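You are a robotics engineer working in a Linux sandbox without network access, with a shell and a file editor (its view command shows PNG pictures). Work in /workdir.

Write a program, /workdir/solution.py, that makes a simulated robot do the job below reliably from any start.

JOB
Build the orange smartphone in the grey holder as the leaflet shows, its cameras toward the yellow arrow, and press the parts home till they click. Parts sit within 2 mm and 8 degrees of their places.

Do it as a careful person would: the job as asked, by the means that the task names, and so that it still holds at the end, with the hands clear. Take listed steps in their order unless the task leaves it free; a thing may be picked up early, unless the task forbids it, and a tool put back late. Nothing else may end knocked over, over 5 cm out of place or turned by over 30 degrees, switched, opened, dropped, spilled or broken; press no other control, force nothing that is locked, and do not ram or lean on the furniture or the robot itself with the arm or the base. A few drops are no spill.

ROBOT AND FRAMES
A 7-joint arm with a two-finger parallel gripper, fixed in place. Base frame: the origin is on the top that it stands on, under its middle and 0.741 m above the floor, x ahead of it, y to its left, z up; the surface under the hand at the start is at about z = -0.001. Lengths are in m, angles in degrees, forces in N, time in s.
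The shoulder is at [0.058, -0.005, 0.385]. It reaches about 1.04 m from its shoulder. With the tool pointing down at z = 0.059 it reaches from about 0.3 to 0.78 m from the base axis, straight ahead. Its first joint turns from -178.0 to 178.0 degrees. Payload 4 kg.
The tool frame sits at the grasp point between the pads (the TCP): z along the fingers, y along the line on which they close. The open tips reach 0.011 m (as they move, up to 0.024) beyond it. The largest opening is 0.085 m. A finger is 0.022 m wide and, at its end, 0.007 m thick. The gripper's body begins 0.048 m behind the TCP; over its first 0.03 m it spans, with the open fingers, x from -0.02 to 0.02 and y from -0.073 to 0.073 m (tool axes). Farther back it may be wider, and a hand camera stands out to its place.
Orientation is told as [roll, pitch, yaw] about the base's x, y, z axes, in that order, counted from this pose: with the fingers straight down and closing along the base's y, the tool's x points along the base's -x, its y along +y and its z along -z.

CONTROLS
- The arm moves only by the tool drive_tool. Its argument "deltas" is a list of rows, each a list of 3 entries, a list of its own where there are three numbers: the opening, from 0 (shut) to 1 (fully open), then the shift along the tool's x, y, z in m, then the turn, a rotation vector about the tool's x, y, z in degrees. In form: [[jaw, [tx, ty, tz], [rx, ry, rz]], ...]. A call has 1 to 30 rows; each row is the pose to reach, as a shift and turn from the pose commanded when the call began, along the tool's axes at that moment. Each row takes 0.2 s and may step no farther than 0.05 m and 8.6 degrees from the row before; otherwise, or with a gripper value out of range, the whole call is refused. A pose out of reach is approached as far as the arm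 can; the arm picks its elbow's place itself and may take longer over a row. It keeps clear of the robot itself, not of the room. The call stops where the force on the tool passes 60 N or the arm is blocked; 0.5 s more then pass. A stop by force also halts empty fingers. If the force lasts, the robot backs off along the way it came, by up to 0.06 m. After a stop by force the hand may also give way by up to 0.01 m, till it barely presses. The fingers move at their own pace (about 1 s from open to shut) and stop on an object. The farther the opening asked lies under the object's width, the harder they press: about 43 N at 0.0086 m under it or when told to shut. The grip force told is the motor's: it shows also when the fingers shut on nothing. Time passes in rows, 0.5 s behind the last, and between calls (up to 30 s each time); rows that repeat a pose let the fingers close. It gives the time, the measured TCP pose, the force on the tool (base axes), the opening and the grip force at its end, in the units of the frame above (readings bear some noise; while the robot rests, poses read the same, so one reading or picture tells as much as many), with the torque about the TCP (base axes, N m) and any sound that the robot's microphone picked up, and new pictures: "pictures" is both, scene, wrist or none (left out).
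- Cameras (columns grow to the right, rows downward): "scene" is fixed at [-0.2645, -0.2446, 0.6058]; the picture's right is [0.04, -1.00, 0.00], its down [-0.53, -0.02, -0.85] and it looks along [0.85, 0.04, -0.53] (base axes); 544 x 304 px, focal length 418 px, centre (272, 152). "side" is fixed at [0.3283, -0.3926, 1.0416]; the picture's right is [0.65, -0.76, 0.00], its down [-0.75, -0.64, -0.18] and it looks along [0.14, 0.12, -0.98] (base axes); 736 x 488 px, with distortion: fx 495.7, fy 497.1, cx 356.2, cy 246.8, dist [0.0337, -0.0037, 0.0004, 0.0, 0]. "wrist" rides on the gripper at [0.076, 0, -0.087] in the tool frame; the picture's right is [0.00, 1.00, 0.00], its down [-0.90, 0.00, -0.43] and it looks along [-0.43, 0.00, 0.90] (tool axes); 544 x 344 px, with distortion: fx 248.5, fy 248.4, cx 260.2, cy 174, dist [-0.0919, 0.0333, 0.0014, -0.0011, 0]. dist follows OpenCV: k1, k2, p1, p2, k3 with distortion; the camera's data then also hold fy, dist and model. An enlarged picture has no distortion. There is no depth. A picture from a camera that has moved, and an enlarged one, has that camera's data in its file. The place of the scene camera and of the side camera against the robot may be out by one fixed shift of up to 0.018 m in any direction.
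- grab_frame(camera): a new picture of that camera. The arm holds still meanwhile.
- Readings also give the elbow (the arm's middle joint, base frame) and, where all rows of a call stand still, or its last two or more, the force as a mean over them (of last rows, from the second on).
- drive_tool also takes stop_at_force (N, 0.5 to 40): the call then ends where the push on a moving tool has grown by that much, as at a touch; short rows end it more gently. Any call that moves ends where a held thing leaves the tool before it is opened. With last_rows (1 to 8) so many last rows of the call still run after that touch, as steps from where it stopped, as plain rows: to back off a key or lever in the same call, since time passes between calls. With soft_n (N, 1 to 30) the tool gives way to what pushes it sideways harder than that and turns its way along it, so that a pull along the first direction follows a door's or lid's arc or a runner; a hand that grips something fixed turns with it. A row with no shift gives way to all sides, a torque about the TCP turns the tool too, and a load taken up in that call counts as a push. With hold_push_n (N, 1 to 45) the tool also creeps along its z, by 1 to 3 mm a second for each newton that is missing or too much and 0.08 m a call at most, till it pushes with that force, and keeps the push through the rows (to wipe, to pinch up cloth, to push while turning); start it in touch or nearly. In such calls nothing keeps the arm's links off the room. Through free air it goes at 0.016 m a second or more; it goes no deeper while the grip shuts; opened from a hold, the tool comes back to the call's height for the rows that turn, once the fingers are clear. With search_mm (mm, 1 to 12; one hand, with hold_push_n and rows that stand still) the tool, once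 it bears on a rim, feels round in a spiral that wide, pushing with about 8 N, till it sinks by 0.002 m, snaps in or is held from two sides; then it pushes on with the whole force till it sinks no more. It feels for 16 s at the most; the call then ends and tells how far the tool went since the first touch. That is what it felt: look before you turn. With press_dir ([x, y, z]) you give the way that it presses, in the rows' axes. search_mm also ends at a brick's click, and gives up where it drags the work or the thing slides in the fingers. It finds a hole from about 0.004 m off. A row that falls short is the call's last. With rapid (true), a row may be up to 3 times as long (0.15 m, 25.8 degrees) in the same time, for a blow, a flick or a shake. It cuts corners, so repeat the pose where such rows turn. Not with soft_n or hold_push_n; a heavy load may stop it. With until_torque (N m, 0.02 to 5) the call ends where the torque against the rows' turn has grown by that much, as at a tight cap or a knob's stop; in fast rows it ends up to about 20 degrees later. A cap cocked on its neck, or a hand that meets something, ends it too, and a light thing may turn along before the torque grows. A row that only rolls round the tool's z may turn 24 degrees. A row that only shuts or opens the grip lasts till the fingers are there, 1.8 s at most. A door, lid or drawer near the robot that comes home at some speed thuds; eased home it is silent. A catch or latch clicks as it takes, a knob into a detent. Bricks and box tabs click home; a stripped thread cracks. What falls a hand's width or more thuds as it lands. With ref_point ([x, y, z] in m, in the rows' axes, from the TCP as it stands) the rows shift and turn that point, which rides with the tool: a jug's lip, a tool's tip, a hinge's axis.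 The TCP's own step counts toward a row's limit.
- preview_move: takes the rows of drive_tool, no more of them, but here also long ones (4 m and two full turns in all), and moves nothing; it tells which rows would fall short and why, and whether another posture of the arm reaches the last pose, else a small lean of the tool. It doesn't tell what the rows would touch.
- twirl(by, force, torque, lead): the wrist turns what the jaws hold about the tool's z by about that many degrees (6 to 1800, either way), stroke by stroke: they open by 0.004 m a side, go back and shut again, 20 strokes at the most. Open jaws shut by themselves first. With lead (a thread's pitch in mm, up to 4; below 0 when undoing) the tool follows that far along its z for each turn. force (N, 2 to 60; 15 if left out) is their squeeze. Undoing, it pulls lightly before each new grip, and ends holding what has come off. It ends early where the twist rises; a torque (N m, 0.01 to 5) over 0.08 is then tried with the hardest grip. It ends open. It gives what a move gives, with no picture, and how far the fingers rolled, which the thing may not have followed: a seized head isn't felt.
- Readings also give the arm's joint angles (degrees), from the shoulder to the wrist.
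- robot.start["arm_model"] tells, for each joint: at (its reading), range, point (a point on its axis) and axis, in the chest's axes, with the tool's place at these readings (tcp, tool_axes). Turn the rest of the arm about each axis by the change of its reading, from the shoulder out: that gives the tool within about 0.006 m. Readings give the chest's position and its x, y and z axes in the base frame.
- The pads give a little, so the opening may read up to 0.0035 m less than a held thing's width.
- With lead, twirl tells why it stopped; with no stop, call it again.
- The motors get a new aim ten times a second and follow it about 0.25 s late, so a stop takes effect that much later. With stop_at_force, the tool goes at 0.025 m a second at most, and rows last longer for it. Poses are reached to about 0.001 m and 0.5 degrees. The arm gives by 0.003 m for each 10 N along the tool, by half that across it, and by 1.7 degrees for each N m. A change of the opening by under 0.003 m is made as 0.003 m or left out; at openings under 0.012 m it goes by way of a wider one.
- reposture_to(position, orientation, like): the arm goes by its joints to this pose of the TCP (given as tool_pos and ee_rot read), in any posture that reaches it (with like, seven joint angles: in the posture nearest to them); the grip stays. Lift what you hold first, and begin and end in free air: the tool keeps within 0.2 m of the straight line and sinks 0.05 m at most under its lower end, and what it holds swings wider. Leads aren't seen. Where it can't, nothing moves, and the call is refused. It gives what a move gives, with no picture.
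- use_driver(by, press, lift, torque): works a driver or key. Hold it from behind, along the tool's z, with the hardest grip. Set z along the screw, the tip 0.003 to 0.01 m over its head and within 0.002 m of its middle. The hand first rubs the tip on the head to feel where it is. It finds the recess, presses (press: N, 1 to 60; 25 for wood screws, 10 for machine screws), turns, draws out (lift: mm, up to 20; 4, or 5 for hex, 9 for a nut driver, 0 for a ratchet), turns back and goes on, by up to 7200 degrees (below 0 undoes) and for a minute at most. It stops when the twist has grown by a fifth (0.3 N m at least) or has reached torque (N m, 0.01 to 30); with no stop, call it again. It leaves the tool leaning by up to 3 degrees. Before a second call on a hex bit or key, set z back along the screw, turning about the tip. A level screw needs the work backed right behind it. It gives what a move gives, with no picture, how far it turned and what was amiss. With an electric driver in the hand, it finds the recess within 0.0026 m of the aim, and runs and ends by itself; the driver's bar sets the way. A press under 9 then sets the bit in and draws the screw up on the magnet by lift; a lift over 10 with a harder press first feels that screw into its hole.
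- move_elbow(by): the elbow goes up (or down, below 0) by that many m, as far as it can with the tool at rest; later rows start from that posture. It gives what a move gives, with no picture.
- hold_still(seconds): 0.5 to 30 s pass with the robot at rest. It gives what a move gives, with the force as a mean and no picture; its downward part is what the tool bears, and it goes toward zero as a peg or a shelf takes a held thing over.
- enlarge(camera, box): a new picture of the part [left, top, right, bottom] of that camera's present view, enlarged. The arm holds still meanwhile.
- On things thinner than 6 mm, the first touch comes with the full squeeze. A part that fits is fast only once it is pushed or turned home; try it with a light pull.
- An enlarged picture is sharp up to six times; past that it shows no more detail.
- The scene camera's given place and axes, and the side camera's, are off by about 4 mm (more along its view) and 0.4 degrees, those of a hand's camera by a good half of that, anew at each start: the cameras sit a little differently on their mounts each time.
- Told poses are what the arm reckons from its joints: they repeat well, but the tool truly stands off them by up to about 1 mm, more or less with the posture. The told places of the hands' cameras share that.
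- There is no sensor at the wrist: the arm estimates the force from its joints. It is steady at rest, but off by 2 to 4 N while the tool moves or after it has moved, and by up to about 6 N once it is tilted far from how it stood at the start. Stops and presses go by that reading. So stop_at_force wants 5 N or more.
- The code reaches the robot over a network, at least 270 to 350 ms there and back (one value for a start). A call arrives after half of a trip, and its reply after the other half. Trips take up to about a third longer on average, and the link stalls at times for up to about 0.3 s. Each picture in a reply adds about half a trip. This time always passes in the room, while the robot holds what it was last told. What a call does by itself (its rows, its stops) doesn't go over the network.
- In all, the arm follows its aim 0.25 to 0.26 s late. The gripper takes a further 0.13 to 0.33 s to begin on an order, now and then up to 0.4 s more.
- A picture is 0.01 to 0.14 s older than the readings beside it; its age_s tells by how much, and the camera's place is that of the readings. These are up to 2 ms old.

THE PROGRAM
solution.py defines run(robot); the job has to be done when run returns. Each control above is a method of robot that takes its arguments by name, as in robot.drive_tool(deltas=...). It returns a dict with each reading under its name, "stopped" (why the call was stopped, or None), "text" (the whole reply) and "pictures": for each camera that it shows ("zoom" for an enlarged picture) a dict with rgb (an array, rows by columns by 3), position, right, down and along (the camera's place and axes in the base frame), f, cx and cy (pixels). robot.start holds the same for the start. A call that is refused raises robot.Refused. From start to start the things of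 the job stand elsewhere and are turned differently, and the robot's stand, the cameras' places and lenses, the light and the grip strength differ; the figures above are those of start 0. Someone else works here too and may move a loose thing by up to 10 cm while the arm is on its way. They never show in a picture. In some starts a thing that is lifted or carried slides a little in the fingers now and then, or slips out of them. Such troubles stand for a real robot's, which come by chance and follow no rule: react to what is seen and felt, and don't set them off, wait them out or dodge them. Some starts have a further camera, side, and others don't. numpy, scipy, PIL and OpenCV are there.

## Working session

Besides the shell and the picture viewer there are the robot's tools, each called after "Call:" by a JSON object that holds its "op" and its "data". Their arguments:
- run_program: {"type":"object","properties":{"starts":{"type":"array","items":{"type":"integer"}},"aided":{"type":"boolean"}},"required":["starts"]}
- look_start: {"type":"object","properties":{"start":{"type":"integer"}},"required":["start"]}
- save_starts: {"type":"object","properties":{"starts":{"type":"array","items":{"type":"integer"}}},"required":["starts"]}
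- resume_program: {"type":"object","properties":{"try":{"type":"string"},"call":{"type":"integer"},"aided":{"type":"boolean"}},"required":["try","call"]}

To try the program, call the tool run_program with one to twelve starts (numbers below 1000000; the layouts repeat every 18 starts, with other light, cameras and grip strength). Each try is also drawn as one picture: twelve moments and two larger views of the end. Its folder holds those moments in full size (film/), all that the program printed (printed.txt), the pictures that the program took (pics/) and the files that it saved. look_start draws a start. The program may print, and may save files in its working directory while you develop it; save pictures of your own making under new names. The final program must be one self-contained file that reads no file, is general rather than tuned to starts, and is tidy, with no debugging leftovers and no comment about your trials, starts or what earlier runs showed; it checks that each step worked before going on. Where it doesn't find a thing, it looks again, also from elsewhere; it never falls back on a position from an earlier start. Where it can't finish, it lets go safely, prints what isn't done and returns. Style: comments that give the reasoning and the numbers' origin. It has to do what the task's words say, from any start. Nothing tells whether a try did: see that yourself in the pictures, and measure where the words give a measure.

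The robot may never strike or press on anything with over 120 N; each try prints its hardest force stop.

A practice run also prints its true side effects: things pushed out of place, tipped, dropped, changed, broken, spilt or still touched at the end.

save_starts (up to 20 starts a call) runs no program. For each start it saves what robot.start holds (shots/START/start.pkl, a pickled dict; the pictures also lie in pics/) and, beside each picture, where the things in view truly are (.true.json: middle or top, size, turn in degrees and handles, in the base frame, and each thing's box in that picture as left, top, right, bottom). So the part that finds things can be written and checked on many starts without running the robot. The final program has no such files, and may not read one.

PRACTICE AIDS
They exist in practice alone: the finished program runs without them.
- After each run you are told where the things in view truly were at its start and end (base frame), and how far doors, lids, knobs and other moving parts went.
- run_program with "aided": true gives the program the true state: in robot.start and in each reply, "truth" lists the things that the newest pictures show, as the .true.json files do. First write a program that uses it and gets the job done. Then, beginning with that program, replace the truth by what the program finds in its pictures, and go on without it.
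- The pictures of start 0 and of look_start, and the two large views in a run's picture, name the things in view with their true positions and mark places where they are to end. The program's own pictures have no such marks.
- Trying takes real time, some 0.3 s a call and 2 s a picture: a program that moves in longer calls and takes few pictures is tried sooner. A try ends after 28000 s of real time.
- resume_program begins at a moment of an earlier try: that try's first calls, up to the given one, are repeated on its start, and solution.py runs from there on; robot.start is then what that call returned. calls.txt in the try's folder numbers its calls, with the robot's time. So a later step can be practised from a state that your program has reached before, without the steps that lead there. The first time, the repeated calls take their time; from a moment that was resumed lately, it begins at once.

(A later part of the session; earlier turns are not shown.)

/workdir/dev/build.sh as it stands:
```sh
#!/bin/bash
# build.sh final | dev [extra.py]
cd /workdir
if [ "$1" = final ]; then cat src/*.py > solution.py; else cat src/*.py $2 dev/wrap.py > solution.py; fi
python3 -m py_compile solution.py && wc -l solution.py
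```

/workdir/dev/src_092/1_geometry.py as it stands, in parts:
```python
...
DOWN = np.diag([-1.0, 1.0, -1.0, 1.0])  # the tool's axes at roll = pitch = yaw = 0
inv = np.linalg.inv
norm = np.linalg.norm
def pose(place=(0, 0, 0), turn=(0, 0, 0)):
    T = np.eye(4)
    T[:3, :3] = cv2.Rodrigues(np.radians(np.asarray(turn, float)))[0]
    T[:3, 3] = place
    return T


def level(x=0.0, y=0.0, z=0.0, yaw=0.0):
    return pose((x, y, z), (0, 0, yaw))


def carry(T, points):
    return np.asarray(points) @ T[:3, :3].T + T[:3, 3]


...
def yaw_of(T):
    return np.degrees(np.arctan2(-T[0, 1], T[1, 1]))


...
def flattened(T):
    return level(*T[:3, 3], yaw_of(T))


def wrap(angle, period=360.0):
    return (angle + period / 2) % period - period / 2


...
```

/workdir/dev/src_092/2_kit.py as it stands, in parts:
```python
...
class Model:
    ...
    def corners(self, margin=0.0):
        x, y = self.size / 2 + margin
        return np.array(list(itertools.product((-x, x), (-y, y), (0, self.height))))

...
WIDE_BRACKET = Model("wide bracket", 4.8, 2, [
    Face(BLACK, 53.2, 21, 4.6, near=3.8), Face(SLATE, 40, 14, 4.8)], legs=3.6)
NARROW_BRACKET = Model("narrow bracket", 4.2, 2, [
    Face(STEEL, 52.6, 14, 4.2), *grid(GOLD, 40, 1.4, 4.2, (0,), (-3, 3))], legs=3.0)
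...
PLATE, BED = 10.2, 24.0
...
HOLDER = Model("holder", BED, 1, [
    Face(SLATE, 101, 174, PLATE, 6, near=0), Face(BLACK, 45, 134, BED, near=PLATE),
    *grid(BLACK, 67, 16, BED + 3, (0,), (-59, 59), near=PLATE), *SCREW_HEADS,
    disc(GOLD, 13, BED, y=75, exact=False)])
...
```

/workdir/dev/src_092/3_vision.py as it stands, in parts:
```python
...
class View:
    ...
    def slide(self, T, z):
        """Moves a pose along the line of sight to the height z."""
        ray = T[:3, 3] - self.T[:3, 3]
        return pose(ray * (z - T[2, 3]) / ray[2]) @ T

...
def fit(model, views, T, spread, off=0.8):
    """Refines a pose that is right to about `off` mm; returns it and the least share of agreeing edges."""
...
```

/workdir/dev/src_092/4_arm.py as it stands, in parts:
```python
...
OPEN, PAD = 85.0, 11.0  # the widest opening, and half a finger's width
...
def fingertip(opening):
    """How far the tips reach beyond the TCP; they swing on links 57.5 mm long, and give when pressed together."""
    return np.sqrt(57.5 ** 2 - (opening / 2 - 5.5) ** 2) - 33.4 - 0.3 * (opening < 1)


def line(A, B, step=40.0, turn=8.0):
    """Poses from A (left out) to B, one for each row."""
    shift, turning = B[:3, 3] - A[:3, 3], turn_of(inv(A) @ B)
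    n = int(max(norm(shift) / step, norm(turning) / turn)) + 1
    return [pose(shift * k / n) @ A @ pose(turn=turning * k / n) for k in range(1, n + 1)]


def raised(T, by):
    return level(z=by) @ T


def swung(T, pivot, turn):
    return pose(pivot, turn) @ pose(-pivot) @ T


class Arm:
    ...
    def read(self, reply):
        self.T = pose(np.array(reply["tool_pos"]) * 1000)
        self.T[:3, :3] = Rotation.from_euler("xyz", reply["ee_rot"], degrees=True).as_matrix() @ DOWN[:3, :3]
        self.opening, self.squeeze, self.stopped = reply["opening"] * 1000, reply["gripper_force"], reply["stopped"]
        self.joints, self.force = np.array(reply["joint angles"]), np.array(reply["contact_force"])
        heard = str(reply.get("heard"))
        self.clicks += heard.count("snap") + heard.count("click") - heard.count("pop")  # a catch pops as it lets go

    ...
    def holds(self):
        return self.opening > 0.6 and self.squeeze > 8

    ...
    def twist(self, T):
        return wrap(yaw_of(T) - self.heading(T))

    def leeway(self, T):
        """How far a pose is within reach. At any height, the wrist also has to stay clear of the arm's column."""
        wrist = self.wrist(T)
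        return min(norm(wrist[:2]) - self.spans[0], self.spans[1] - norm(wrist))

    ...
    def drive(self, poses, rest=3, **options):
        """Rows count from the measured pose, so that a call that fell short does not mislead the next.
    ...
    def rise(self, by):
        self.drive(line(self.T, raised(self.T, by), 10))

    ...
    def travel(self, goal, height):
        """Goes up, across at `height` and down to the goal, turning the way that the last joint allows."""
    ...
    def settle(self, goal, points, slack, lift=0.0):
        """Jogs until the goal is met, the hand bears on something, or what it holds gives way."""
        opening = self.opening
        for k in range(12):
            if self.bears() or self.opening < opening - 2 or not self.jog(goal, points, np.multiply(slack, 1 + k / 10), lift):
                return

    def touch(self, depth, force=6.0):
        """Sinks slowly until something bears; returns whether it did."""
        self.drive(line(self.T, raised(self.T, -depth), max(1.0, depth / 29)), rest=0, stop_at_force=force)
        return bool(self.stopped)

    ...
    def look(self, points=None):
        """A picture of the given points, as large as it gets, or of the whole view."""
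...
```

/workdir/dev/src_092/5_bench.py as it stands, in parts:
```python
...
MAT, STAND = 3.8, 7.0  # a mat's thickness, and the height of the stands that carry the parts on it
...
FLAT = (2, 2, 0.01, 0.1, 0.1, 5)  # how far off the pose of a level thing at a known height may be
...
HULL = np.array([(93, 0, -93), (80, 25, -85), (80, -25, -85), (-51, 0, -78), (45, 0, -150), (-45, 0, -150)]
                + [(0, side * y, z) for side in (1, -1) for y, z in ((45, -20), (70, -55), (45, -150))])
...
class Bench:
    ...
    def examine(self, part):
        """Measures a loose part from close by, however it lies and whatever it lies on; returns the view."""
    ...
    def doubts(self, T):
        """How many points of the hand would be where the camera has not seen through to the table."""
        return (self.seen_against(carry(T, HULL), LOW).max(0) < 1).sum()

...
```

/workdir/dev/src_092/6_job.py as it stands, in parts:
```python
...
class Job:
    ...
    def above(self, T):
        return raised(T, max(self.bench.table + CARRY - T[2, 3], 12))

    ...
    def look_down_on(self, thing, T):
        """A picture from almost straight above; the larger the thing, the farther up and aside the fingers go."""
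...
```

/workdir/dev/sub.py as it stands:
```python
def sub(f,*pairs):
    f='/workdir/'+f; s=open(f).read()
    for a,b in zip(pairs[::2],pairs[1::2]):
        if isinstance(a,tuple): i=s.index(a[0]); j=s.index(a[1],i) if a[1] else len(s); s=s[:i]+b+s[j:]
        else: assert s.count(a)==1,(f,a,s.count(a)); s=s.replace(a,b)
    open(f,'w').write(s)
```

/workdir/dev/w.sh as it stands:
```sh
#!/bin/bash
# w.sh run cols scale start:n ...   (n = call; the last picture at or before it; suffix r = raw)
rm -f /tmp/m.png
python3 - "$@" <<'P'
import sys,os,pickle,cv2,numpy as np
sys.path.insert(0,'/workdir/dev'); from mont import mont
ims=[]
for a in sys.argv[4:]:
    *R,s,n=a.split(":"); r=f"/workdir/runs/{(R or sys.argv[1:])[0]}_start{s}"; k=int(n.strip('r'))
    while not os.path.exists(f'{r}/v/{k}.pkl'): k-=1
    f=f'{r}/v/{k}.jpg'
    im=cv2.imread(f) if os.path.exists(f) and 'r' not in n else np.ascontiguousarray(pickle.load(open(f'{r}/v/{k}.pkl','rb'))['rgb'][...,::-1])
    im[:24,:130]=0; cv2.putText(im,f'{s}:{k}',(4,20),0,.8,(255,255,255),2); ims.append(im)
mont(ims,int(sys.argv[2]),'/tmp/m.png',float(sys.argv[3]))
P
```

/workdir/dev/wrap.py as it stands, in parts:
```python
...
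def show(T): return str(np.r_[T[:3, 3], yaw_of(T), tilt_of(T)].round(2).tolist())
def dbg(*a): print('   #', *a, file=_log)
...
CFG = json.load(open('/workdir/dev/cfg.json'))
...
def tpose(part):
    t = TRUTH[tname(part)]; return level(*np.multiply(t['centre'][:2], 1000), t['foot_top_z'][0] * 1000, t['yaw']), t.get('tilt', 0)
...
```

```bash
cd /workdir && cat > dev/pair9.txt <<'E'
wide, narrow = WIDE_BRACKET, NARROW_BRACKET; mode, par = CFG['v'][os.getcwd().split('start')[-1]]
def rel(tag):
    arm.look(carry(tpose(narrow)[0], narrow.corners(35)))
    dbg('TEST', _N[0], tag, 'o %.1f %.0fN' % (arm.opening, arm.squeeze), 'rel', show(inv(tpose(wide)[0]) @ tpose(narrow)[0]), 'inhand', show(inv(flattened(arm.T)) @ tpose(narrow)[0]), tpose(wide)[1], tpose(narrow)[1], 'W', carry(inv(job.at[HOLDER]), tpose(wide)[0][:3, 3]).round(1))
job.look_down_on(wide, job.at[wide])
view = bench.examine(wide); W = job.at[wide]; H = job.at[HOLDER]
R = inv(tpose(wide)[0]) @ tpose(narrow)[0]
if abs(wrap(yaw_of(W) - yaw_of(tpose(wide)[0]))) > 90: R = level(yaw=180) @ R @ level(yaw=180)
end = np.sign(R[0, 3]); side = np.sign(carry(R, (end * 26, 0, 0))[1]); dbg('TEST true', show(R), end, side)
def measured(grip):
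    job.travel(job.above(flattened(job.at[wide]) @ grip)); v = bench.examine(wide); T = flattened(job.at[wide])
    return flattened(fit(wide, [v], v.slide(T, bench.table + MAT + STAND - 2.2), FLAT)[0])
if mode == 'press':
    grips = [level(0, 0, fingertip(21) - 1.5, yaw) @ DOWN for yaw in (0, 180)]
    there = H @ level(0, -(67 - 2.5) + 26, BED, -90 * end)
    grip = min(grips, key=lambda g: max(abs(arm.twist(T @ g)) for T in (W, there)))
    arm.jaw = 45; T = measured(grip)
    arm.jaw = 28; arm.move(raised(T @ grip, 4)); arm.touch(12); arm.rise(6.5); arm.grip(23); arm.grip(0); rel('gripped'); held = inv(arm.T) @ T
    arm.rise(30); job.travel(raised(there @ inv(held), 6)); arm.settle(raised(there @ inv(held), 5), HULL[:2] * .1, (.4, .4, .8)); arm.touch(10); arm.grip(26); arm.rise(20); rel('laid')
    out = abs((inv(tpose(wide)[0]) @ tpose(narrow)[0])[0, 3]) + 26.3 - 3
    w = out + 22 - 5.2
    hands = [there @ level(end * 26) @ pose(turn=(0, end * par, 0)) @ level(end * ((out - 22) / 2 - 26), side * 2, 4.5 + fingertip(w), yaw) @ DOWN for yaw in (90, -90)]
    hand = min(hands, key=lambda h: abs(arm.twist(h))); arm.jaw = w
    job.travel(raised(hand, 5)); arm.settle(raised(hand, 4), HULL[:2] * .1, (.4, .4, .8)); arm.touch(10); rel('touched')
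    start = arm.T; sent = np.zeros(3)
    with contextlib.suppress(Trouble):
        k = 0
        while arm.force[2] < 55 and sent[2] > -40:
            move = np.append(start[:2, 3] - arm.T[:2, 3] + arm.force[:2] / 8, -3 if arm.force[2] < 40 else -1.5)
            arm.drive([pose(move) @ arm.T], rest=2); sent += move; k += 1
            if k % 2 == 0: rel('F %s z %.1f' % (arm.force.round(), (arm.T - start)[2, 3]))
        arm.drive([arm.T] * 20); rel('waited F %s z %.1f' % (arm.force.round(), (arm.T - start)[2, 3]))
    relieved = pose(-sent) @ arm.T
    arm.drive(line(arm.T, relieved, 8) + [raised(relieved, 8)]); arm.rise(20); rel('up')
else:
    corner = level(end * 26.6, side * 10.5)
    grips = [corner @ level(yaw=end * side * 9) @ level(end * (PAD + 2), -side * 6.7, fingertip(14) - 1.5, yaw) @ DOWN for yaw in (0, 180)]
    # far leg inside the side wall, the pair pointing outward
    hooks = [H @ level(yaw=yaw) @ level(28.2, s * 52.5, BED + 0.5, 90 - 90 * end) @ level(end * 26) for yaw in (0, 180) for s in (side * end,)]
    grip, hook = min(itertools.product(grips, hooks), key=lambda w: max(abs(arm.twist(T @ w[0])) for T in (W, w[1])) + 30 * bench.doubts(w[1] @ level(end * 50) @ w[0]) + 999 * (arm.leeway(w[1] @ level(end * 50) @ w[0]) < 5))
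    arm.jaw = 30; T = measured(grip)
    arm.jaw = 19; arm.move(raised(T @ grip, 4)); arm.touch(12); z = arm.T[2, 3]; arm.rise(4); goal = T @ grip; goal[2, 3] = z + 2.5
    arm.settle(goal, HULL[:2] * .1, (.3, .3, .4)); arm.grip(16); arm.grip(0); rel('gripped'); held = inv(arm.T) @ T
    arm.rise(30); job.travel(raised(hook @ inv(held), 8)); rel('over')
    arm.settle(raised(hook @ inv(held), 6), HULL[:2] * .1, (.4, .4, .8)); arm.move(raised(arm.T, -8), 2); rel('down')
    start = arm.T; way = hook[:3, 0] * end; stalls = 0; last = -9
    for k in range(70):
        gone = (arm.T - start)[:3, 3] @ way
        move = way * (3 if norm(arm.force) < 42 else 1.5) + (0, 0, np.clip(start[2, 3] - arm.T[2, 3], -1.5, 1.5))
        arm.drive([swung(pose(move) @ arm.T, carry(arm.T @ held, (end * 26, side * 4, 0)), (0, 0, end * side * par * (15 < norm(arm.force))))], rest=3)
        if gone > last + 5 or k % 2: rel('gone %.1f z %.1f F %s' % (gone, (arm.T - start)[2, 3], np.round(arm.force @ hook[:3, :3]))); last = gone
        while norm(arm.force) > 52 and stalls < 2: arm.drive([arm.T] * 27); stalls += 1; rel('waited %s' % np.round(arm.force @ hook[:3, :3]))
        if norm(arm.force) > 52 or not arm.holds() or gone > 55: break
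    rel('end'); arm.drive(line(arm.T, pose(arm.force * 0.15) @ arm.T)); arm.rise(15); rel('up'); arm.grip(30)
E
grep -n "def x_code" -A6 dev/x17.py
echo '{"tries":16,"real":900,"calls":500,"only":["frame","wide"],"groups":{"10":["code","pair9.txt"],"28":["code","pair9.txt"],"46":["code","pair9.txt"]},"v":{"10":["press",7],"28":["pull",0],"46":["pull",3]}}' > dev/cfg.json; dev/build.sh dev dev/x17.py
```

```text
96:def x_code(job, name):
97-    arm, bench = job.arm, job.bench
98-    exec(open('/workdir/dev/' + name).read(), dict(globals(), job=job, arm=arm, bench=bench))
99-
100-def toss(job, step, rng, where=None):
101-    """takes a part and lets it fall tilted somewhere"""
102-    global LEANS
2278 solution.py
```

Call:
{"op": "run_program", "data": {"starts": [10,28], "aided": true}}

```text
start 10: the program ran to its end; ended at 161 s after 99 calls; force stops 0; side effects: none; picture: runs/093_start10/film.png
truly, at the start (base frame, m): small phone frame middle [0.422, 0.079, 0.011], turned -144.0 degrees; phone earpiece middle [0.552, -0.049, 0.011], turned -144.0 degrees; headphone jack middle [0.625, 0.004, 0.011], turned -144.0 degrees; sim reader middle [0.514, 0.078, 0.011], turned -144.0 degrees; memory card reader middle [0.551, 0.105, 0.011], turned -144.0 degrees; vibration motor middle [0.482, 0.123, 0.011], turned -144.0 degrees; phone loudspeaker middle [0.256, -0.144, 0.011], turned -138.0 degrees; rear camera middle [0.515, -0.076, 0.012], turned -144.0 degrees; front camera middle [0.59, -0.022, 0.011], turned -144.0 degrees; small main board middle [0.494, -0.017, 0.01], turned -144.0 degrees; large shield middle [0.551, 0.025, 0.011], turned -144.0 degrees; small shield middle [0.591, 0.054, 0.011], turned -144.0 degrees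; charging port board middle [0.483, 0.186, 0.011], turned -144.0 degrees; small phone battery middle [0.201, -0.093, 0.011], turned -138.0 degrees; wide board bracket middle [0.334, -0.276, 0.009], turned -129.0 degrees; narrow antenna bracket middle [0.34, -0.27, 0.008], turned -138.0 degrees
truly, at the end (base frame, m): small phone frame middle [0.422, 0.079, 0.011], turned -144.0 degrees; phone earpiece middle [0.552, -0.049, 0.011], turned -144.0 degrees; headphone jack middle [0.625, 0.004, 0.011], turned -144.0 degrees; sim reader middle [0.514, 0.078, 0.011], turned -144.0 degrees; memory card reader middle [0.551, 0.105, 0.011], turned -144.0 degrees; vibration motor middle [0.482, 0.123, 0.011], turned -144.0 degrees; phone loudspeaker middle [0.256, -0.144, 0.011], turned -138.0 degrees; rear camera middle [0.515, -0.076, 0.012], turned -144.0 degrees; front camera middle [0.59, -0.022, 0.011], turned -144.0 degrees; small main board middle [0.494, -0.017, 0.01], turned -144.0 degrees; large shield middle [0.551, 0.025, 0.011], turned -144.0 degrees; small shield middle [0.591, 0.054, 0.011], turned -144.0 degrees; charging port board middle [0.483, 0.186, 0.011], turned -144.0 degrees; small phone battery middle [0.201, -0.093, 0.011], turned -138.0 degrees; wide board bracket middle [0.35, -0.057, 0.025], turned -47.0 degrees; narrow antenna bracket middle [0.345, -0.049, 0.024], turned -56.0 degrees
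calls 99 real 94 cpu 10

start 28: the program ran to its end; ended at 155 s after 108 calls; force stops 0; side effects: none; picture: runs/093_start28/film.png
truly, at the start (base frame, m): small phone frame middle [0.422, 0.079, 0.009], turned -144.0 degrees; phone earpiece middle [0.552, -0.049, 0.009], turned -144.0 degrees; headphone jack middle [0.625, 0.004, 0.009], turned -144.0 degrees; sim reader middle [0.514, 0.078, 0.009], turned -144.0 degrees; memory card reader middle [0.551, 0.105, 0.009], turned -144.0 degrees; vibration motor middle [0.482, 0.123, 0.009], turned -144.0 degrees; phone loudspeaker middle [0.256, -0.144, 0.009], turned -138.0 degrees; rear camera middle [0.515, -0.076, 0.01], turned -144.0 degrees; front camera middle [0.59, -0.022, 0.009], turned -144.0 degrees; small main board middle [0.494, -0.017, 0.008], turned -144.0 degrees; large shield middle [0.551, 0.025, 0.008], turned -144.0 degrees; small shield middle [0.591, 0.054, 0.008], turned -144.0 degrees; charging port board middle [0.483, 0.186, 0.009], turned -144.0 degrees; small phone battery middle [0.201, -0.093, 0.009], turned -138.0 degrees; wide board bracket middle [0.334, -0.276, 0.007], turned -129.0 degrees; narrow antenna bracket middle [0.34, -0.27, 0.006], turned -138.0 degrees
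truly, at the end (base frame, m): small phone frame middle [0.422, 0.079, 0.009], turned -144.0 degrees; phone earpiece middle [0.552, -0.049, 0.009], turned -144.0 degrees; headphone jack middle [0.625, 0.004, 0.009], turned -144.0 degrees; sim reader middle [0.514, 0.078, 0.009], turned -144.0 degrees; memory card reader middle [0.551, 0.105, 0.009], turned -144.0 degrees; vibration motor middle [0.482, 0.123, 0.009], turned -144.0 degrees; phone loudspeaker middle [0.256, -0.144, 0.009], turned -138.0 degrees; rear camera middle [0.515, -0.076, 0.01], turned -144.0 degrees; front camera middle [0.59, -0.022, 0.009], turned -144.0 degrees; small main board middle [0.494, -0.017, 0.008], turned -144.0 degrees; large shield middle [0.551, 0.025, 0.008], turned -144.0 degrees; small shield middle [0.591, 0.054, 0.008], turned -144.0 degrees; charging port board middle [0.483, 0.186, 0.009], turned -144.0 degrees; small phone battery middle [0.201, -0.093, 0.009], turned -138.0 degrees; wide board bracket middle [0.498, -0.044, 0.007], turned -136.0 degrees; narrow antenna bracket middle [0.507, -0.037, 0.006], turned -145.0 degrees
calls 108 real 98 cpu 10
```

```bash
cd /workdir && for r in runs/093_*; do echo $r; grep -E 'TEST|>>>|Error' $r/log.txt | cut -c11-175; done
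```

```text
runs/093_start10
true [-8.44, 0.89, 0.0, -9.0, 0.0] -1.0 1.0
62 gripped o 20.7 50N rel [-9.04, 1.82, -1.0, -10.0, 0.0] inhand [8.52, -1.41, -26.6, 170.4, 0.0] 3 2 W [163.9 107.4   8.4]
70 laid o 25.5 0N rel [-11.34, 1.22, 0.0, -10.0, 0.0] inhand [10.77, -1.37, -46.2, 170.0, 0.0] 1 0 W [ -0.5 -38.3  23.4]
77 touched o 51.5 0N rel [-11.34, 1.22, -1.0, -10.0, 0.0] inhand [0.45, -1.26, -28.2, 80.32, 0.0] 7 5 W [ -0.5 -38.3  23.4]
80 F [-1.  2. 14.] z -1.3 o 52.9 4N rel [-11.34, 1.22, -1.0, -10.0, 0.0] inhand [0.43, -0.13, -26.9, 80.23, 0.0] 5 4 W [ -0.5 -38.3  23.4]
83 F [-7.  7. 21.] z -4.9 o 54.1 8N rel [-9.94, 1.07, 0.0, -9.0, 0.0] inhand [0.69, 5.32, -22.3, 79.93, 0.0] 1 1 W [  0.1 -33.4  23.4]
86 F [-4.  3. 30.] z -6.1 o 54.7 10N rel [-9.94, 1.07, 0.0, -10.0, 0.0] inhand [0.73, 6.38, -21.1, 79.04, 0.0] 1 1 W [ -0.7 -31.3  23.4]
89 F [-2. -1. 41.] z -6.8 o 54.7 15N rel [-9.94, 1.07, 0.0, -10.0, 0.0] inhand [0.95, 5.18, -20.4, 79.18, 0.0] 0 1 W [ -0.7 -31.3  23.4]
92 F [-0. -2. 48.] z -7.5 o 55.2 16N rel [-9.94, 1.07, 0.0, -10.0, 0.0] inhand [0.86, 5.96, -19.7, 79.22, 0.0] 0 1 W [ -0.7 -31.3  23.4]
95 F [ 2. -1. 52.] z -7.8 o 55.7 18N rel [-9.26, 1.8, 0.0, -10.0, 0.0] inhand [-0.13, 5.8, -19.4, 79.25, 0.0] 0 1 W [ -0.7 -32.7  23.4]
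98 waited F [ 3. -4. 55.] z -8.3 o 56.8 22N rel [-8.53, 1.12, 0.0, -10.0, 0.0] inhand [0.34, 3.83, -18.9, 79.25, 0.0] 0 1 W [ -0.6 -34.1  23.4]
rm stopped in row 7: the held thing left the tool; the commanded pose is now the measured one
99 real 94 cpu 10
runs/093_start28
true [-8.44, 0.89, 0.0, -9.0, 0.0] -1.0 1.0
63 gripped o 13.9 43N rel [-8.44, 0.89, 0.0, -10.0, 0.0] inhand [32.15, -0.38, -22.4, -1.4, 0.0] 2 0 W [163.2 108.1   7.4]
67 over o 13.9 43N rel [-11.34, 1.22, 1.0, -10.0, 0.0] inhand [32.27, 0.35, -21.9, -0.8, 0.0] 3 0 W [-51.3  52.9  30.4]
70 down o 13.9 43N rel [-11.36, 1.02, 0.0, -10.0, 0.0] inhand [32.33, -0.74, -21.8, -1.7, 0.0] 2 0 W [-51.3  52.9  22.4]
72 gone 0.0 z 0.5 F [-1. -1.  3.] o 13.9 43N rel [-12.04, 0.29, 1.0, -9.0, 0.0] inhand [32.06, -0.48, -22.3, -0.8, 0.0] 3 0 W [-54.1  52.9  21.4]
74 gone 3.3 z 0.1 F [-1. -3.  4.] o 13.9 43N rel [-11.36, 1.02, 0.0, -9.0, 0.0] inhand [32.67, -0.6, -22.9, -0.7, 0.0] 3 0 W [-56.2  52.1  21.4]
77 gone 6.4 z 0.5 F [-2. -1.  2.] o 13.9 43N rel [-11.34, 1.22, 0.0, -10.0, 0.0] inhand [32.24, 0.13, -22.3, -0.8, 0.0] 6 2 W [-63.3  53.3  22.4]
79 gone 12.1 z -0.7 F [-1. -1.  2.] o 13.9 43N rel [-12.03, 0.5, 0.0, -10.0, 0.0] inhand [32.55, -0.82, -22.1, -0.8, 0.0] 6 2 W [-65.4  52.6  21.4]
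81 gone 15.0 z 0.6 F [-1. -1.  3.] o 13.9 43N rel [-11.34, 1.22, 0.0, -10.0, 0.0] inhand [32.26, -0.01, -22.4, -0.8, 0.0] 6 2 W [-69.6  52.5  22.4]
84 gone 20.8 z 0.0 F [-2. -3.  3.] o 13.9 42N rel [-11.34, 1.22, 0.0, -10.0, 0.0] inhand [32.23, -0.24, -21.8, -0.8, 0.0] 6 2 W [-75.3  52.4  22.4]
87 gone 27.4 z -0.7 F [-1. -2.  1.] o 13.9 42N rel [-12.06, 1.91, 0.0, -10.0, 0.0] inhand [32.32, 0.07, -22.1, -0.8, 0.0] 6 2 W [-81.   52.2  21.4]
90 gone 33.1 z 0.4 F [-1. -1.  3.] o 13.9 43N rel [-11.34, 1.22, 0.0, -10.0, 0.0] inhand [32.7, -0.08, -22.2, -0.8, 0.0] 6 2 W [-87.3  52.8  22.4]
93 gone 39.4 z 0.6 F [-2. -2.  2.] o 13.9 43N rel [-12.03, 0.5, 0.0, -10.0, 0.0] inhand [32.58, -0.6, -22.4, -0.8, 0.0] 6 2 W [-93.   52.7  22.4]
96 gone 45.7 z 0.2 F [-0. -2.  1.] o 13.9 43N rel [-11.34, 1.22, 0.0, -10.0, 0.0] inhand [32.03, -0.34, -22.0, -0.8, 0.0] 6 2 W [-100.1   52.5   22.4]
99 gone 51.7 z 0.2 F [ 0. -2.  0.] o 13.9 43N rel [-11.34, 1.22, 0.0, -10.0, 0.0] inhand [32.89, -0.33, -22.0, -0.8, 0.0] 6 2 W [-105.    51.7   22.4]
102 gone 57.7 z -0.1 F [-2. -4.  2.] o 13.9 43N rel [-11.34, 1.22, 0.0, -10.0, 0.0] inhand [32.59, -0.24, -22.7, -0.8, 0.0] 6 2 W [-111.4   52.2   21.4]
103 end o 13.9 43N rel [-11.34, 1.22, 0.0, -10.0, 0.0] inhand [32.59, -0.24, -22.7, -0.8, 0.0] 6 2 W [-111.4   52.2   21.4]
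106 up o 13.9 43N rel [-11.34, 1.22, 0.0, -10.0, 0.0] inhand [32.7, -0.08, -22.3, -0.8, 0.0] 6 2 W [-112.1   51.5   36.4]
108 real 98 cpu 10
```

```bash
cd /workdir && python3 - <<'E'
exec(open('dev/sub.py').read())
sub('dev/pair9.txt', "out = abs((inv(tpose(wide)[0]) @ tpose(narrow)[0])[0, 3]) + 26.3 - 3", "out = 30.6",
"level(28.2, s * 52.5, BED + 0.5, 90 - 90 * end) @ level(end * 26) for yaw in (0, 180) for s in (side * end,)]",
"level(36, s * 53, BED - 2, 90 + 90 * end) @ pose(turn=(0, -end * 6, 0)) @ level(end * 26) for yaw in (0, 180) for s in (side * end,)]",
"""    arm.settle(raised(hook @ inv(held), 6), HULL[:2] * .1, (.4, .4, .8)); arm.move(raised(arm.T, -8), 2); rel('down')""",
"""    goal = level(*(hook - tpose(wide)[0])[:2, 3]) @ raised(hook @ inv(held), 6)
    arm.settle(goal, HULL[:2] * .1, (.4, .4, .5)); arm.move(raised(arm.T, -7), 2); rel('down')""",
"    arm.drive(line(arm.T, relieved, 8) + [raised(relieved, 8)]); arm.rise(20); rel('up')",
"    with contextlib.suppress(Trouble): arm.drive(line(arm.T, relieved, 8) + [raised(relieved, 8)])\n    arm.rise(20); rel('up')")
E
```

```text
(no output)
```

Call:
{"op": "run_program", "data": {"starts": [10,28], "aided": true}}

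```text
start 10: the program ran to its end; ended at 148 s after 93 calls; force stops 0; side effects: none; picture: runs/094_start10/film.png
truly, at the start (base frame, m): small phone frame middle [0.422, 0.079, 0.011], turned -144.0 degrees; phone earpiece middle [0.552, -0.049, 0.011], turned -144.0 degrees; headphone jack middle [0.625, 0.004, 0.011], turned -144.0 degrees; sim reader middle [0.514, 0.078, 0.011], turned -144.0 degrees; memory card reader middle [0.551, 0.105, 0.011], turned -144.0 degrees; vibration motor middle [0.482, 0.123, 0.011], turned -144.0 degrees; phone loudspeaker middle [0.256, -0.144, 0.011], turned -138.0 degrees; rear camera middle [0.515, -0.076, 0.012], turned -144.0 degrees; front camera middle [0.59, -0.022, 0.011], turned -144.0 degrees; small main board middle [0.494, -0.017, 0.01], turned -144.0 degrees; large shield middle [0.551, 0.025, 0.011], turned -144.0 degrees; small shield middle [0.591, 0.054, 0.011], turned -144.0 degrees; charging port board middle [0.483, 0.186, 0.011], turned -144.0 degrees; small phone battery middle [0.201, -0.093, 0.011], turned -138.0 degrees; wide board bracket middle [0.334, -0.276, 0.009], turned -129.0 degrees; narrow antenna bracket middle [0.34, -0.27, 0.008], turned -138.0 degrees
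truly, at the end (base frame, m): small phone frame middle [0.422, 0.079, 0.011], turned -144.0 degrees; phone earpiece middle [0.552, -0.049, 0.011], turned -144.0 degrees; headphone jack middle [0.625, 0.004, 0.011], turned -144.0 degrees; sim reader middle [0.514, 0.078, 0.011], turned -144.0 degrees; memory card reader middle [0.551, 0.105, 0.011], turned -144.0 degrees; vibration motor middle [0.482, 0.123, 0.011], turned -144.0 degrees; phone loudspeaker middle [0.256, -0.144, 0.011], turned -138.0 degrees; rear camera middle [0.515, -0.076, 0.012], turned -144.0 degrees; front camera middle [0.59, -0.022, 0.011], turned -144.0 degrees; small main board middle [0.494, -0.017, 0.01], turned -144.0 degrees; large shield middle [0.551, 0.025, 0.011], turned -144.0 degrees; small shield middle [0.591, 0.054, 0.011], turned -144.0 degrees; charging port board middle [0.483, 0.186, 0.011], turned -144.0 degrees; small phone battery middle [0.201, -0.093, 0.011], turned -138.0 degrees; wide board bracket middle [0.355, -0.062, 0.025], turned -48.0 degrees; narrow antenna bracket middle [0.35, -0.055, 0.024], turned -57.0 degrees
calls 93 real 95 cpu 10

start 28: the program ran to its end; ended at 110 s after 70 calls; force stops 0; side effects: ph low bracket is still touched; picture: runs/094_start28/film.png
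truly, at the start (base frame, m): small phone frame middle [0.422, 0.079, 0.009], turned -144.0 degrees; phone earpiece middle [0.552, -0.049, 0.009], turned -144.0 degrees; headphone jack middle [0.625, 0.004, 0.009], turned -144.0 degrees; sim reader middle [0.514, 0.078, 0.009], turned -144.0 degrees; memory card reader middle [0.551, 0.105, 0.009], turned -144.0 degrees; vibration motor middle [0.482, 0.123, 0.009], turned -144.0 degrees; phone loudspeaker middle [0.256, -0.144, 0.009], turned -138.0 degrees; rear camera middle [0.515, -0.076, 0.01], turned -144.0 degrees; front camera middle [0.59, -0.022, 0.009], turned -144.0 degrees; small main board middle [0.494, -0.017, 0.008], turned -144.0 degrees; large shield middle [0.551, 0.025, 0.008], turned -144.0 degrees; small shield middle [0.591, 0.054, 0.008], turned -144.0 degrees; charging port board middle [0.483, 0.186, 0.009], turned -144.0 degrees; small phone battery middle [0.201, -0.093, 0.009], turned -138.0 degrees; wide board bracket middle [0.334, -0.276, 0.007], turned -129.0 degrees; narrow antenna bracket middle [0.34, -0.27, 0.006], turned -138.0 degrees
truly, at the end (base frame, m): small phone frame middle [0.422, 0.079, 0.009], turned -144.0 degrees; phone earpiece middle [0.552, -0.049, 0.009], turned -144.0 degrees; headphone jack middle [0.625, 0.004, 0.009], turned -144.0 degrees; sim reader middle [0.514, 0.078, 0.009], turned -144.0 degrees; memory card reader middle [0.551, 0.105, 0.009], turned -144.0 degrees; vibration motor middle [0.482, 0.123, 0.009], turned -144.0 degrees; phone loudspeaker middle [0.256, -0.144, 0.009], turned -138.0 degrees; rear camera middle [0.515, -0.076, 0.01], turned -144.0 degrees; front camera middle [0.59, -0.022, 0.009], turned -144.0 degrees;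 small main board middle [0.494, -0.017, 0.008], turned -144.0 degrees; large shield middle [0.551, 0.025, 0.008], turned -144.0 degrees; small shield middle [0.591, 0.054, 0.008], turned -144.0 degrees; charging port board middle [0.483, 0.186, 0.009], turned -144.0 degrees; small phone battery middle [0.201, -0.093, 0.009], turned -138.0 degrees; wide board bracket middle [0.334, -0.053, 0.025], turned -135.0 degrees; narrow antenna bracket middle [0.342, -0.046, 0.025], turned -145.0 degrees
calls 70 real 74 cpu 9
```

```bash
cd /workdir && for r in runs/094_*; do echo $r; grep -E 'TEST|>>>|Error' $r/log.txt | cut -c11-175; done
```

```text
runs/094_start10
true [-8.44, 0.89, 0.0, -9.0, 0.0] -1.0 1.0
58 gripped o 20.7 50N rel [-8.44, 0.89, 0.0, -9.0, 0.0] inhand [9.28, -0.38, -26.6, 170.7, 0.0] 3 1 W [163.  108.    7.7]
66 laid o 25.5 0N rel [-10.64, 1.94, 0.0, -11.0, 0.0] inhand [11.93, -1.67, -46.1, 169.5, 0.0] 2 0 W [ -0.7 -38.5  23.7]
71 touched o 47.6 0N rel [-10.62, 0.52, -1.0, -11.0, 0.0] inhand [0.26, -2.47, -29.3, 79.1, 0.0] 7 5 W [ -1.5 -37.8  23.7]
74 F [-3.  5. 15.] z -2.1 o 48.8 4N rel [-10.64, 1.94, -1.0, -11.0, 0.0] inhand [-0.5, 0.2, -27.2, 78.92, 0.0] 4 4 W [ -0.8 -37.1  23.7]
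77 F [-7.  7. 20.] z -4.8 o 49.9 7N rel [-9.94, 1.07, 0.0, -10.0, 0.0] inhand [-0.02, 4.88, -23.5, 79.12, 0.0] 1 1 W [ -0.9 -31.4  23.7]
80 F [-2.  4. 34.] z -6.3 o 51.3 12N rel [-9.96, 0.89, 0.0, -10.0, 0.0] inhand [0.2, 5.88, -22.0, 78.46, 0.0] 1 1 W [ -1.6 -29.3  23.7]
83 F [-0. -0. 45.] z -6.8 o 50.4 13N rel [-9.96, 0.89, 0.0, -10.0, 0.0] inhand [0.12, 5.66, -21.5, 78.68, 0.0] 0 1 W [ -1.6 -29.3  23.7]
86 F [ 2.  1. 52.] z -7.2 o 50.8 15N rel [-9.29, 1.64, 0.0, -10.0, 0.0] inhand [0.04, 6.16, -21.1, 78.62, 0.0] 0 1 W [ -0.9 -30.   23.7]
89 waited F [ 2.  1. 56.] z -7.5 o 51.3 16N rel [-9.96, 0.89, 0.0, -10.0, 0.0] inhand [-0.11, 5.87, -20.8, 78.74, 0.0] 0 1 W [ -0.9 -30.   23.7]
92 up o 48.3 0N rel [-8.55, 0.97, 0.0, -9.0, 0.0] inhand [0.49, 4.25, -49.5, 79.09, 0.0] 2 0 W [ -0.2 -32.1  23.7]
93 real 95 cpu 10
runs/094_start28
true [-8.44, 0.89, 0.0, -9.0, 0.0] -1.0 1.0
62 gripped o 13.9 43N rel [-8.42, 1.03, 0.0, -9.0, 0.0] inhand [32.33, 0.6, -22.3, 1.2, 0.0] 2 0 W [163.4 108.1   7.4]
66 over o 13.9 43N rel [-11.31, 1.41, -3.0, -10.0, 0.0] inhand [30.4, 0.71, -28.7, 0.98, 0.0] 2 6 W [ 12.9 -52.3  32.4]
follow
70 real 74 cpu 9
```

```bash
cd /workdir && python3 - <<'E'
exec(open('dev/sub.py').read())
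sub('dev/pair9.txt', "arm.move(raised(arm.T, -7), 2); rel('down')", "arm.touch(9); rel('down')",
"-(67 - 2.5) + 26", "-(67 - 6) + 26")
E
echo '{"tries":16,"real":900,"calls":500,"only":["frame","wide"],"groups":{"10":["code","pair9.txt"],"28":["code","pair9.txt"],"46":["code","pair9.txt"]},"v":{"10":["press",11],"28":["pull",0],"46":["pull",3]}}' > dev/cfg.json
```

```text
(no output)
```

Call:
{"op": "run_program", "data": {"starts": [10,28], "aided": true}}

```text
start 10: the program ran to its end; ended at 159 s after 94 calls; force stops 0; side effects: ph top bracket is still touched; ph low bracket is still touched; picture: runs/095_start10/film.png
truly, at the start (base frame, m): small phone frame middle [0.422, 0.079, 0.011], turned -144.0 degrees; phone earpiece middle [0.552, -0.049, 0.011], turned -144.0 degrees; headphone jack middle [0.625, 0.004, 0.011], turned -144.0 degrees; sim reader middle [0.514, 0.078, 0.011], turned -144.0 degrees; memory card reader middle [0.551, 0.105, 0.011], turned -144.0 degrees; vibration motor middle [0.482, 0.123, 0.011], turned -144.0 degrees; phone loudspeaker middle [0.256, -0.144, 0.011], turned -138.0 degrees; rear camera middle [0.515, -0.076, 0.012], turned -144.0 degrees; front camera middle [0.59, -0.022, 0.011], turned -144.0 degrees; small main board middle [0.494, -0.017, 0.01], turned -144.0 degrees; large shield middle [0.551, 0.025, 0.011], turned -144.0 degrees; small shield middle [0.591, 0.054, 0.011], turned -144.0 degrees; charging port board middle [0.483, 0.186, 0.011], turned -144.0 degrees; small phone battery middle [0.201, -0.093, 0.011], turned -138.0 degrees; wide board bracket middle [0.334, -0.276, 0.009], turned -129.0 degrees; narrow antenna bracket middle [0.34, -0.27, 0.008],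 turned -138.0 degrees
truly, at the end (base frame, m): small phone frame middle [0.422, 0.079, 0.011], turned -144.0 degrees; phone earpiece middle [0.552, -0.049, 0.011], turned -144.0 degrees; headphone jack middle [0.625, 0.004, 0.011], turned -144.0 degrees; sim reader middle [0.514, 0.078, 0.011], turned -144.0 degrees; memory card reader middle [0.551, 0.105, 0.011], turned -144.0 degrees; vibration motor middle [0.482, 0.123, 0.011], turned -144.0 degrees; phone loudspeaker middle [0.256, -0.144, 0.011], turned -138.0 degrees; rear camera middle [0.515, -0.076, 0.012], turned -144.0 degrees; front camera middle [0.59, -0.022, 0.011], turned -144.0 degrees; small main board middle [0.494, -0.017, 0.01], turned -144.0 degrees; large shield middle [0.551, 0.025, 0.011], turned -144.0 degrees; small shield middle [0.591, 0.054, 0.011], turned -144.0 degrees; charging port board middle [0.483, 0.186, 0.011], turned -144.0 degrees; small phone battery middle [0.201, -0.093, 0.011], turned -138.0 degrees; wide board bracket middle [0.36, -0.067, 0.025], turned -44.0 degrees; narrow antenna bracket middle [0.353, -0.058, 0.024], turned -54.0 degrees
calls 94 real 97 cpu 10

start 28: the program ran to its end; ended at 163 s after 110 calls; force stops 0; side effects: none; picture: runs/095_start28/film.png
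truly, at the start (base frame, m): small phone frame middle [0.422, 0.079, 0.009], turned -144.0 degrees; phone earpiece middle [0.552, -0.049, 0.009], turned -144.0 degrees; headphone jack middle [0.625, 0.004, 0.009], turned -144.0 degrees; sim reader middle [0.514, 0.078, 0.009], turned -144.0 degrees; memory card reader middle [0.551, 0.105, 0.009], turned -144.0 degrees; vibration motor middle [0.482, 0.123, 0.009], turned -144.0 degrees; phone loudspeaker middle [0.256, -0.144, 0.009], turned -138.0 degrees; rear camera middle [0.515, -0.076, 0.01], turned -144.0 degrees; front camera middle [0.59, -0.022, 0.009], turned -144.0 degrees; small main board middle [0.494, -0.017, 0.008], turned -144.0 degrees; large shield middle [0.551, 0.025, 0.008], turned -144.0 degrees; small shield middle [0.591, 0.054, 0.008], turned -144.0 degrees; charging port board middle [0.483, 0.186, 0.009], turned -144.0 degrees; small phone battery middle [0.201, -0.093, 0.009], turned -138.0 degrees; wide board bracket middle [0.334, -0.276, 0.007], turned -129.0 degrees; narrow antenna bracket middle [0.34, -0.27, 0.006], turned -138.0 degrees
truly, at the end (base frame, m): small phone frame middle [0.422, 0.079, 0.009], turned -144.0 degrees; phone earpiece middle [0.552, -0.049, 0.009], turned -144.0 degrees; headphone jack middle [0.625, 0.004, 0.009], turned -144.0 degrees; sim reader middle [0.514, 0.078, 0.009], turned -144.0 degrees; memory card reader middle [0.551, 0.105, 0.009], turned -144.0 degrees; vibration motor middle [0.482, 0.123, 0.009], turned -144.0 degrees; phone loudspeaker middle [0.256, -0.144, 0.009], turned -138.0 degrees; rear camera middle [0.515, -0.076, 0.01], turned -144.0 degrees; front camera middle [0.59, -0.022, 0.009], turned -144.0 degrees;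 small main board middle [0.494, -0.017, 0.008], turned -144.0 degrees; large shield middle [0.551, 0.025, 0.008], turned -144.0 degrees; small shield middle [0.591, 0.054, 0.008], turned -144.0 degrees; charging port board middle [0.483, 0.186, 0.009], turned -144.0 degrees; small phone battery middle [0.201, -0.093, 0.009], turned -138.0 degrees; wide board bracket middle [0.378, -0.007, 0.013], turned -131.0 degrees; narrow antenna bracket middle [0.385, 0.0, 0.008], turned -142.0 degrees
calls 110 real 113 cpu 10
```

```bash
cd /workdir && for r in runs/095_*; do echo $r; grep -E 'TEST|>>>|Error' $r/log.txt | cut -c11-175; done
```

```text
runs/095_start10
true [-8.44, 0.89, 0.0, -9.0, 0.0] -1.0 1.0
64 gripped o 20.7 50N rel [-7.63, 1.65, -1.0, -10.0, 0.0] inhand [7.91, -1.13, -26.8, 170.4, 0.0] 4 2 W [163.1 106.7   8.6]
73 laid o 25.5 0N rel [-11.34, 1.22, 0.0, -10.0, 0.0] inhand [11.68, -0.74, -46.5, 169.9, 0.0] 1 0 W [  0.7 -35.5  23.6]
78 touched o 47.6 0N rel [-11.34, 1.22, -2.0, -10.0, 0.0] inhand [1.6, -2.37, -31.6, 80.06, 0.0] 11 10 W [  0.7 -35.5  23.6]
81 F [-2.  3. 11.] z -2.1 o 48.8 4N rel [-11.34, 1.22, -2.0, -10.0, 0.0] inhand [1.9, 0.25, -29.5, 80.06, 0.0] 9 8 W [  1.4 -34.8  23.6]
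84 F [-9.  9. 20.] z -5.5 o 50.4 10N rel [-11.34, 1.22, -1.0, -9.0, 0.0] inhand [1.23, 3.55, -25.1, 80.74, 0.0] 4 3 W [  0.7 -32.7  23.6]
87 F [ 0.  1. 26.] z -7.9 o 46.7 5N rel [-11.29, 1.61, 0.0, -9.0, 0.0] inhand [-0.28, 5.37, -21.7, 83.43, 0.0] 1 1 W [ -3.1 -25.   23.6]
91 up o 49.2 2N rel [-11.31, 1.41, 0.0, -9.0, 0.0] inhand [-0.33, 7.77, -21.2, 82.38, 0.0] 1 0 W [ -0.9 -25.7  23.6]
rouble("the arm does not get to its aim")
94 real 97 cpu 10
runs/095_start28
true [-8.44, 0.89, 0.0, -9.0, 0.0] -1.0 1.0
61 gripped o 13.9 43N rel [-7.78, 0.65, 0.0, -10.0, 0.0] inhand [32.96, 0.62, -22.7, 2.8, 0.0] 2 0 W [163.4 108.4   7.6]
65 over o 13.9 43N rel [-11.3, 0.59, -3.0, -10.0, 0.0] inhand [30.55, 0.78, -28.6, 3.38, 0.0] 2 6 W [ 12.9 -50.7  32.6]
70 down o 13.9 44N rel [-11.31, 0.39, -3.0, -9.0, 0.0] inhand [30.69, 0.81, -28.1, 3.39, 0.0] 2 5 W [ 10.8 -52.9  26.6]
72 gone 0.0 z 0.1 F [-1. -3.  3.] o 13.9 42N rel [-11.26, 1.81, -2.0, -10.0, 0.0] inhand [30.67, 1.3, -27.2, 2.38, 0.0] 2 5 W [  8.1 -54.4  26.6]
74 gone 2.9 z 0.5 F [-2. -2.  3.] o 13.9 43N rel [-11.31, 0.39, -3.0, -10.0, 0.0] inhand [30.61, 0.91, -27.6, 2.48, 0.0] 2 5 W [  5.2 -53.   27.6]
77 gone 9.0 z 0.6 F [-1. -3.  2.] o 13.9 43N rel [-11.31, 0.39, -3.0, -10.0, 0.0] inhand [31.05, 0.44, -27.7, 2.38, 0.0] 2 5 W [ -1.2 -53.9  27.6]
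80 gone 15.2 z 0.1 F [ 1. -4.  3.] o 13.9 43N rel [-11.99, 1.13, -3.0, -10.0, 0.0] inhand [30.31, 0.95, -27.2, 2.38, 0.0] 2 5 W [ -6.8 -54.   27.6]
83 gone 20.9 z 0.4 F [-1. -3.  3.] o 13.9 43N rel [-11.31, 0.39, -3.0, -10.0, 0.0] inhand [30.55, 0.78, -27.5, 2.38, 0.0] 2 5 W [-13.2 -53.5  27.6]
86 gone 26.9 z 0.2 F [-0. -2.  2.] o 13.9 43N rel [-11.31, 0.39, -3.0, -10.0, 0.0] inhand [30.69, 0.8, -27.3, 2.38, 0.0] 2 5 W [-18.8 -53.6  27.6]
89 gone 32.7 z 0.2 F [-2. -2.  2.] o 13.9 43N rel [-10.58, 1.08, -3.0, -10.0, 0.0] inhand [30.72, 1.03, -27.3, 2.38, 0.0] 2 5 W [-25.2 -54.4  27.6]
92 gone 38.6 z -0.4 F [-0. -2.  2.] o 13.9 43N rel [-11.26, 1.81, -3.0, -10.0, 0.0] inhand [30.67, 0.94, -27.7, 2.38, 0.0] 2 5 W [-30.8 -54.6  26.6]
95 gone 44.4 z 1.1 F [-0. -3.  4.] o 13.9 43N rel [-11.31, 0.39, -2.0, -10.0, 0.0] inhand [30.36, 0.67, -27.2, 2.38, 0.0] 2 5 W [-37.2 -54.   27.6]
98 gone 50.4 z 0.6 F [-1.  0.  4.] o 13.9 43N rel [-11.31, 0.39, -3.0, -10.0, 0.0] inhand [30.74, 0.48, -27.7, 2.29, 0.0] 2 5 W [-42.9 -54.1  27.6]
101 gone 54.2 z 0.0 F [ 7. -1.  6.] o 13.9 42N rel [-11.3, 0.59, -2.0, -10.0, 0.0] inhand [30.78, 0.65, -26.1, 3.2, 0.0] 2 3 W [-44.3 -54.2  27.6]
104 gone 62.3 z 0.7 F [-1. -2.  3.] o 13.9 43N rel [-10.56, 1.26, -2.0, -10.0, 0.0] inhand [31.18, 1.63, -25.8, 3.28, 0.0] 3 2 W [-54.9 -53.7  28.6]
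105 end o 13.9 43N rel [-10.56, 1.26, -2.0, -10.0, 0.0] inhand [31.18, 1.63, -25.8, 3.28, 0.0] 3 2 W [-54.9 -53.7  28.6]
108 up o 13.9 42N rel [-11.3, 0.59, -1.0, -10.0, 0.0] inhand [30.34, 1.12, -25.5, 3.28, 0.0] 3 2 W [-54.9 -53.7  43.6]
110 real 113 cpu 10
```

```bash
cd /workdir && dev/w.sh 095 3 0.75 10:78r 10:81r 10:84r 10:87r 10:91r 28:70r; grep -E '^(7[6-9]|8[0-9]|9[0-9]) ' runs/095_start10/log.txt | grep -v look | cut -c1-200 | sed 's/<x_code.*_run//'
```

```text
76 drive<jog<settle<<module><x_code<run 8  t 138.1 [347.5, -51.4, 55.6] [11.3, 0.3, -136.0] F [-2.0, 0.1, -2.6] o 47.6 0.0   
77 drive<touch<<module> 11 {'stop_at_force': 6.0} t 140.6 [347.8, -51.6, 51.6] [11.3, 0.3, -136.0] F [-1.9, 0.8, 0.2] o 47.6 0.4  row 8: the force on the tool changed by 
79 drive<<module><run 3  t 142.4 [346.9, -50.9, 50.5] [11.2, 0.4, -136.0] F [-1.1, 1.8, 5.0] o 48.1 1.4   
80 drive<<module><run 3  t 143.8 [346.2, -50.5, 49.5] [10.8, 0.3, -136.0] F [-2.5, 3.4, 11.3] o 48.8 3.6   
82 drive<<module><run 3  t 145.6 [346.0, -50.4, 48.1] [10.5, 0.2, -135.9] F [-5.8, 5.7, 16.8] o 49.7 6.5   
83 drive<<module><run 3  t 147.0 [345.4, -49.6, 46.1] [10.2, 0.2, -135.7] F [-9.3, 8.8, 19.5] o 50.4 9.6   
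85 drive<<module><run 3  t 148.8 [351.7, -53.5, 44.0] [11.7, 0.6, -136.0] F [-5.8, 3.2, 23.6] o 46.7 5.1   
86 drive<<module><run 3  t 150.2 [351.1, -52.3, 43.7] [12.7, 1.0, -136.2] F [0.1, 0.7, 25.7] o 46.7 4.8   
88 drive<<module><run 3  t 152.8 [347.3, -51.2, 43.0] [13.2, 0.8, -136.1] F [-1.6, 1.7, 7.6] o 49.2 0.8  row 3: the held thing left the tool; th 
89 drive<<module><run 7  t 153.8 [347.3, -51.6, 43.0] [13.0, 0.8, -136.2] F [-1.3, -0.1, 3.4] o 49.2 2.2   {'out of reach, approached as far as the arm can': 'row 1 (row 1: joint 4 at 
90 drive<rise<<module> 6  t 154.8 [347.4, -51.6, 43.2] [13.0, 0.8, -136.2] F [-1.4, -0.6, 5.2] o 49.2 1.7   {'out of reach, approached as far as the arm can': 'row 1 (row 1: joint 4 at
92 drive<follow<move<withdraw<_wd2<run 7  t 156.3 [347.4, -51.8, 43.1] [13.0, 0.8, -136.2] F [-1.5, -0.9, 5.4] o 49.2 1.7   {'out of reach, approached as far as the arm can': 'row 1 (row 1: joint 4 at
93 drive<follow<move<withdraw<_wd2<run 7  t 157.2 [347.5, -51.8, 43.1] [13.0, 0.8, -136.2] F [-1.7, -0.4, 8.1] o 49.2 2.1   {'out of reach, approached as far as the arm can': 'row 1 (row 1: joint 4 at
94 drive<follow<move<withdraw<_wd2<run 7  t 158.4 [347.5, -51.9, 43.1] [13.0, 0.8, -136.2] F [-1.3, -1.2, 5.6] o 49.2 2.2   {'out of reach, approached as far as the arm can': 'row 1 (row 1: joint 4 at
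```

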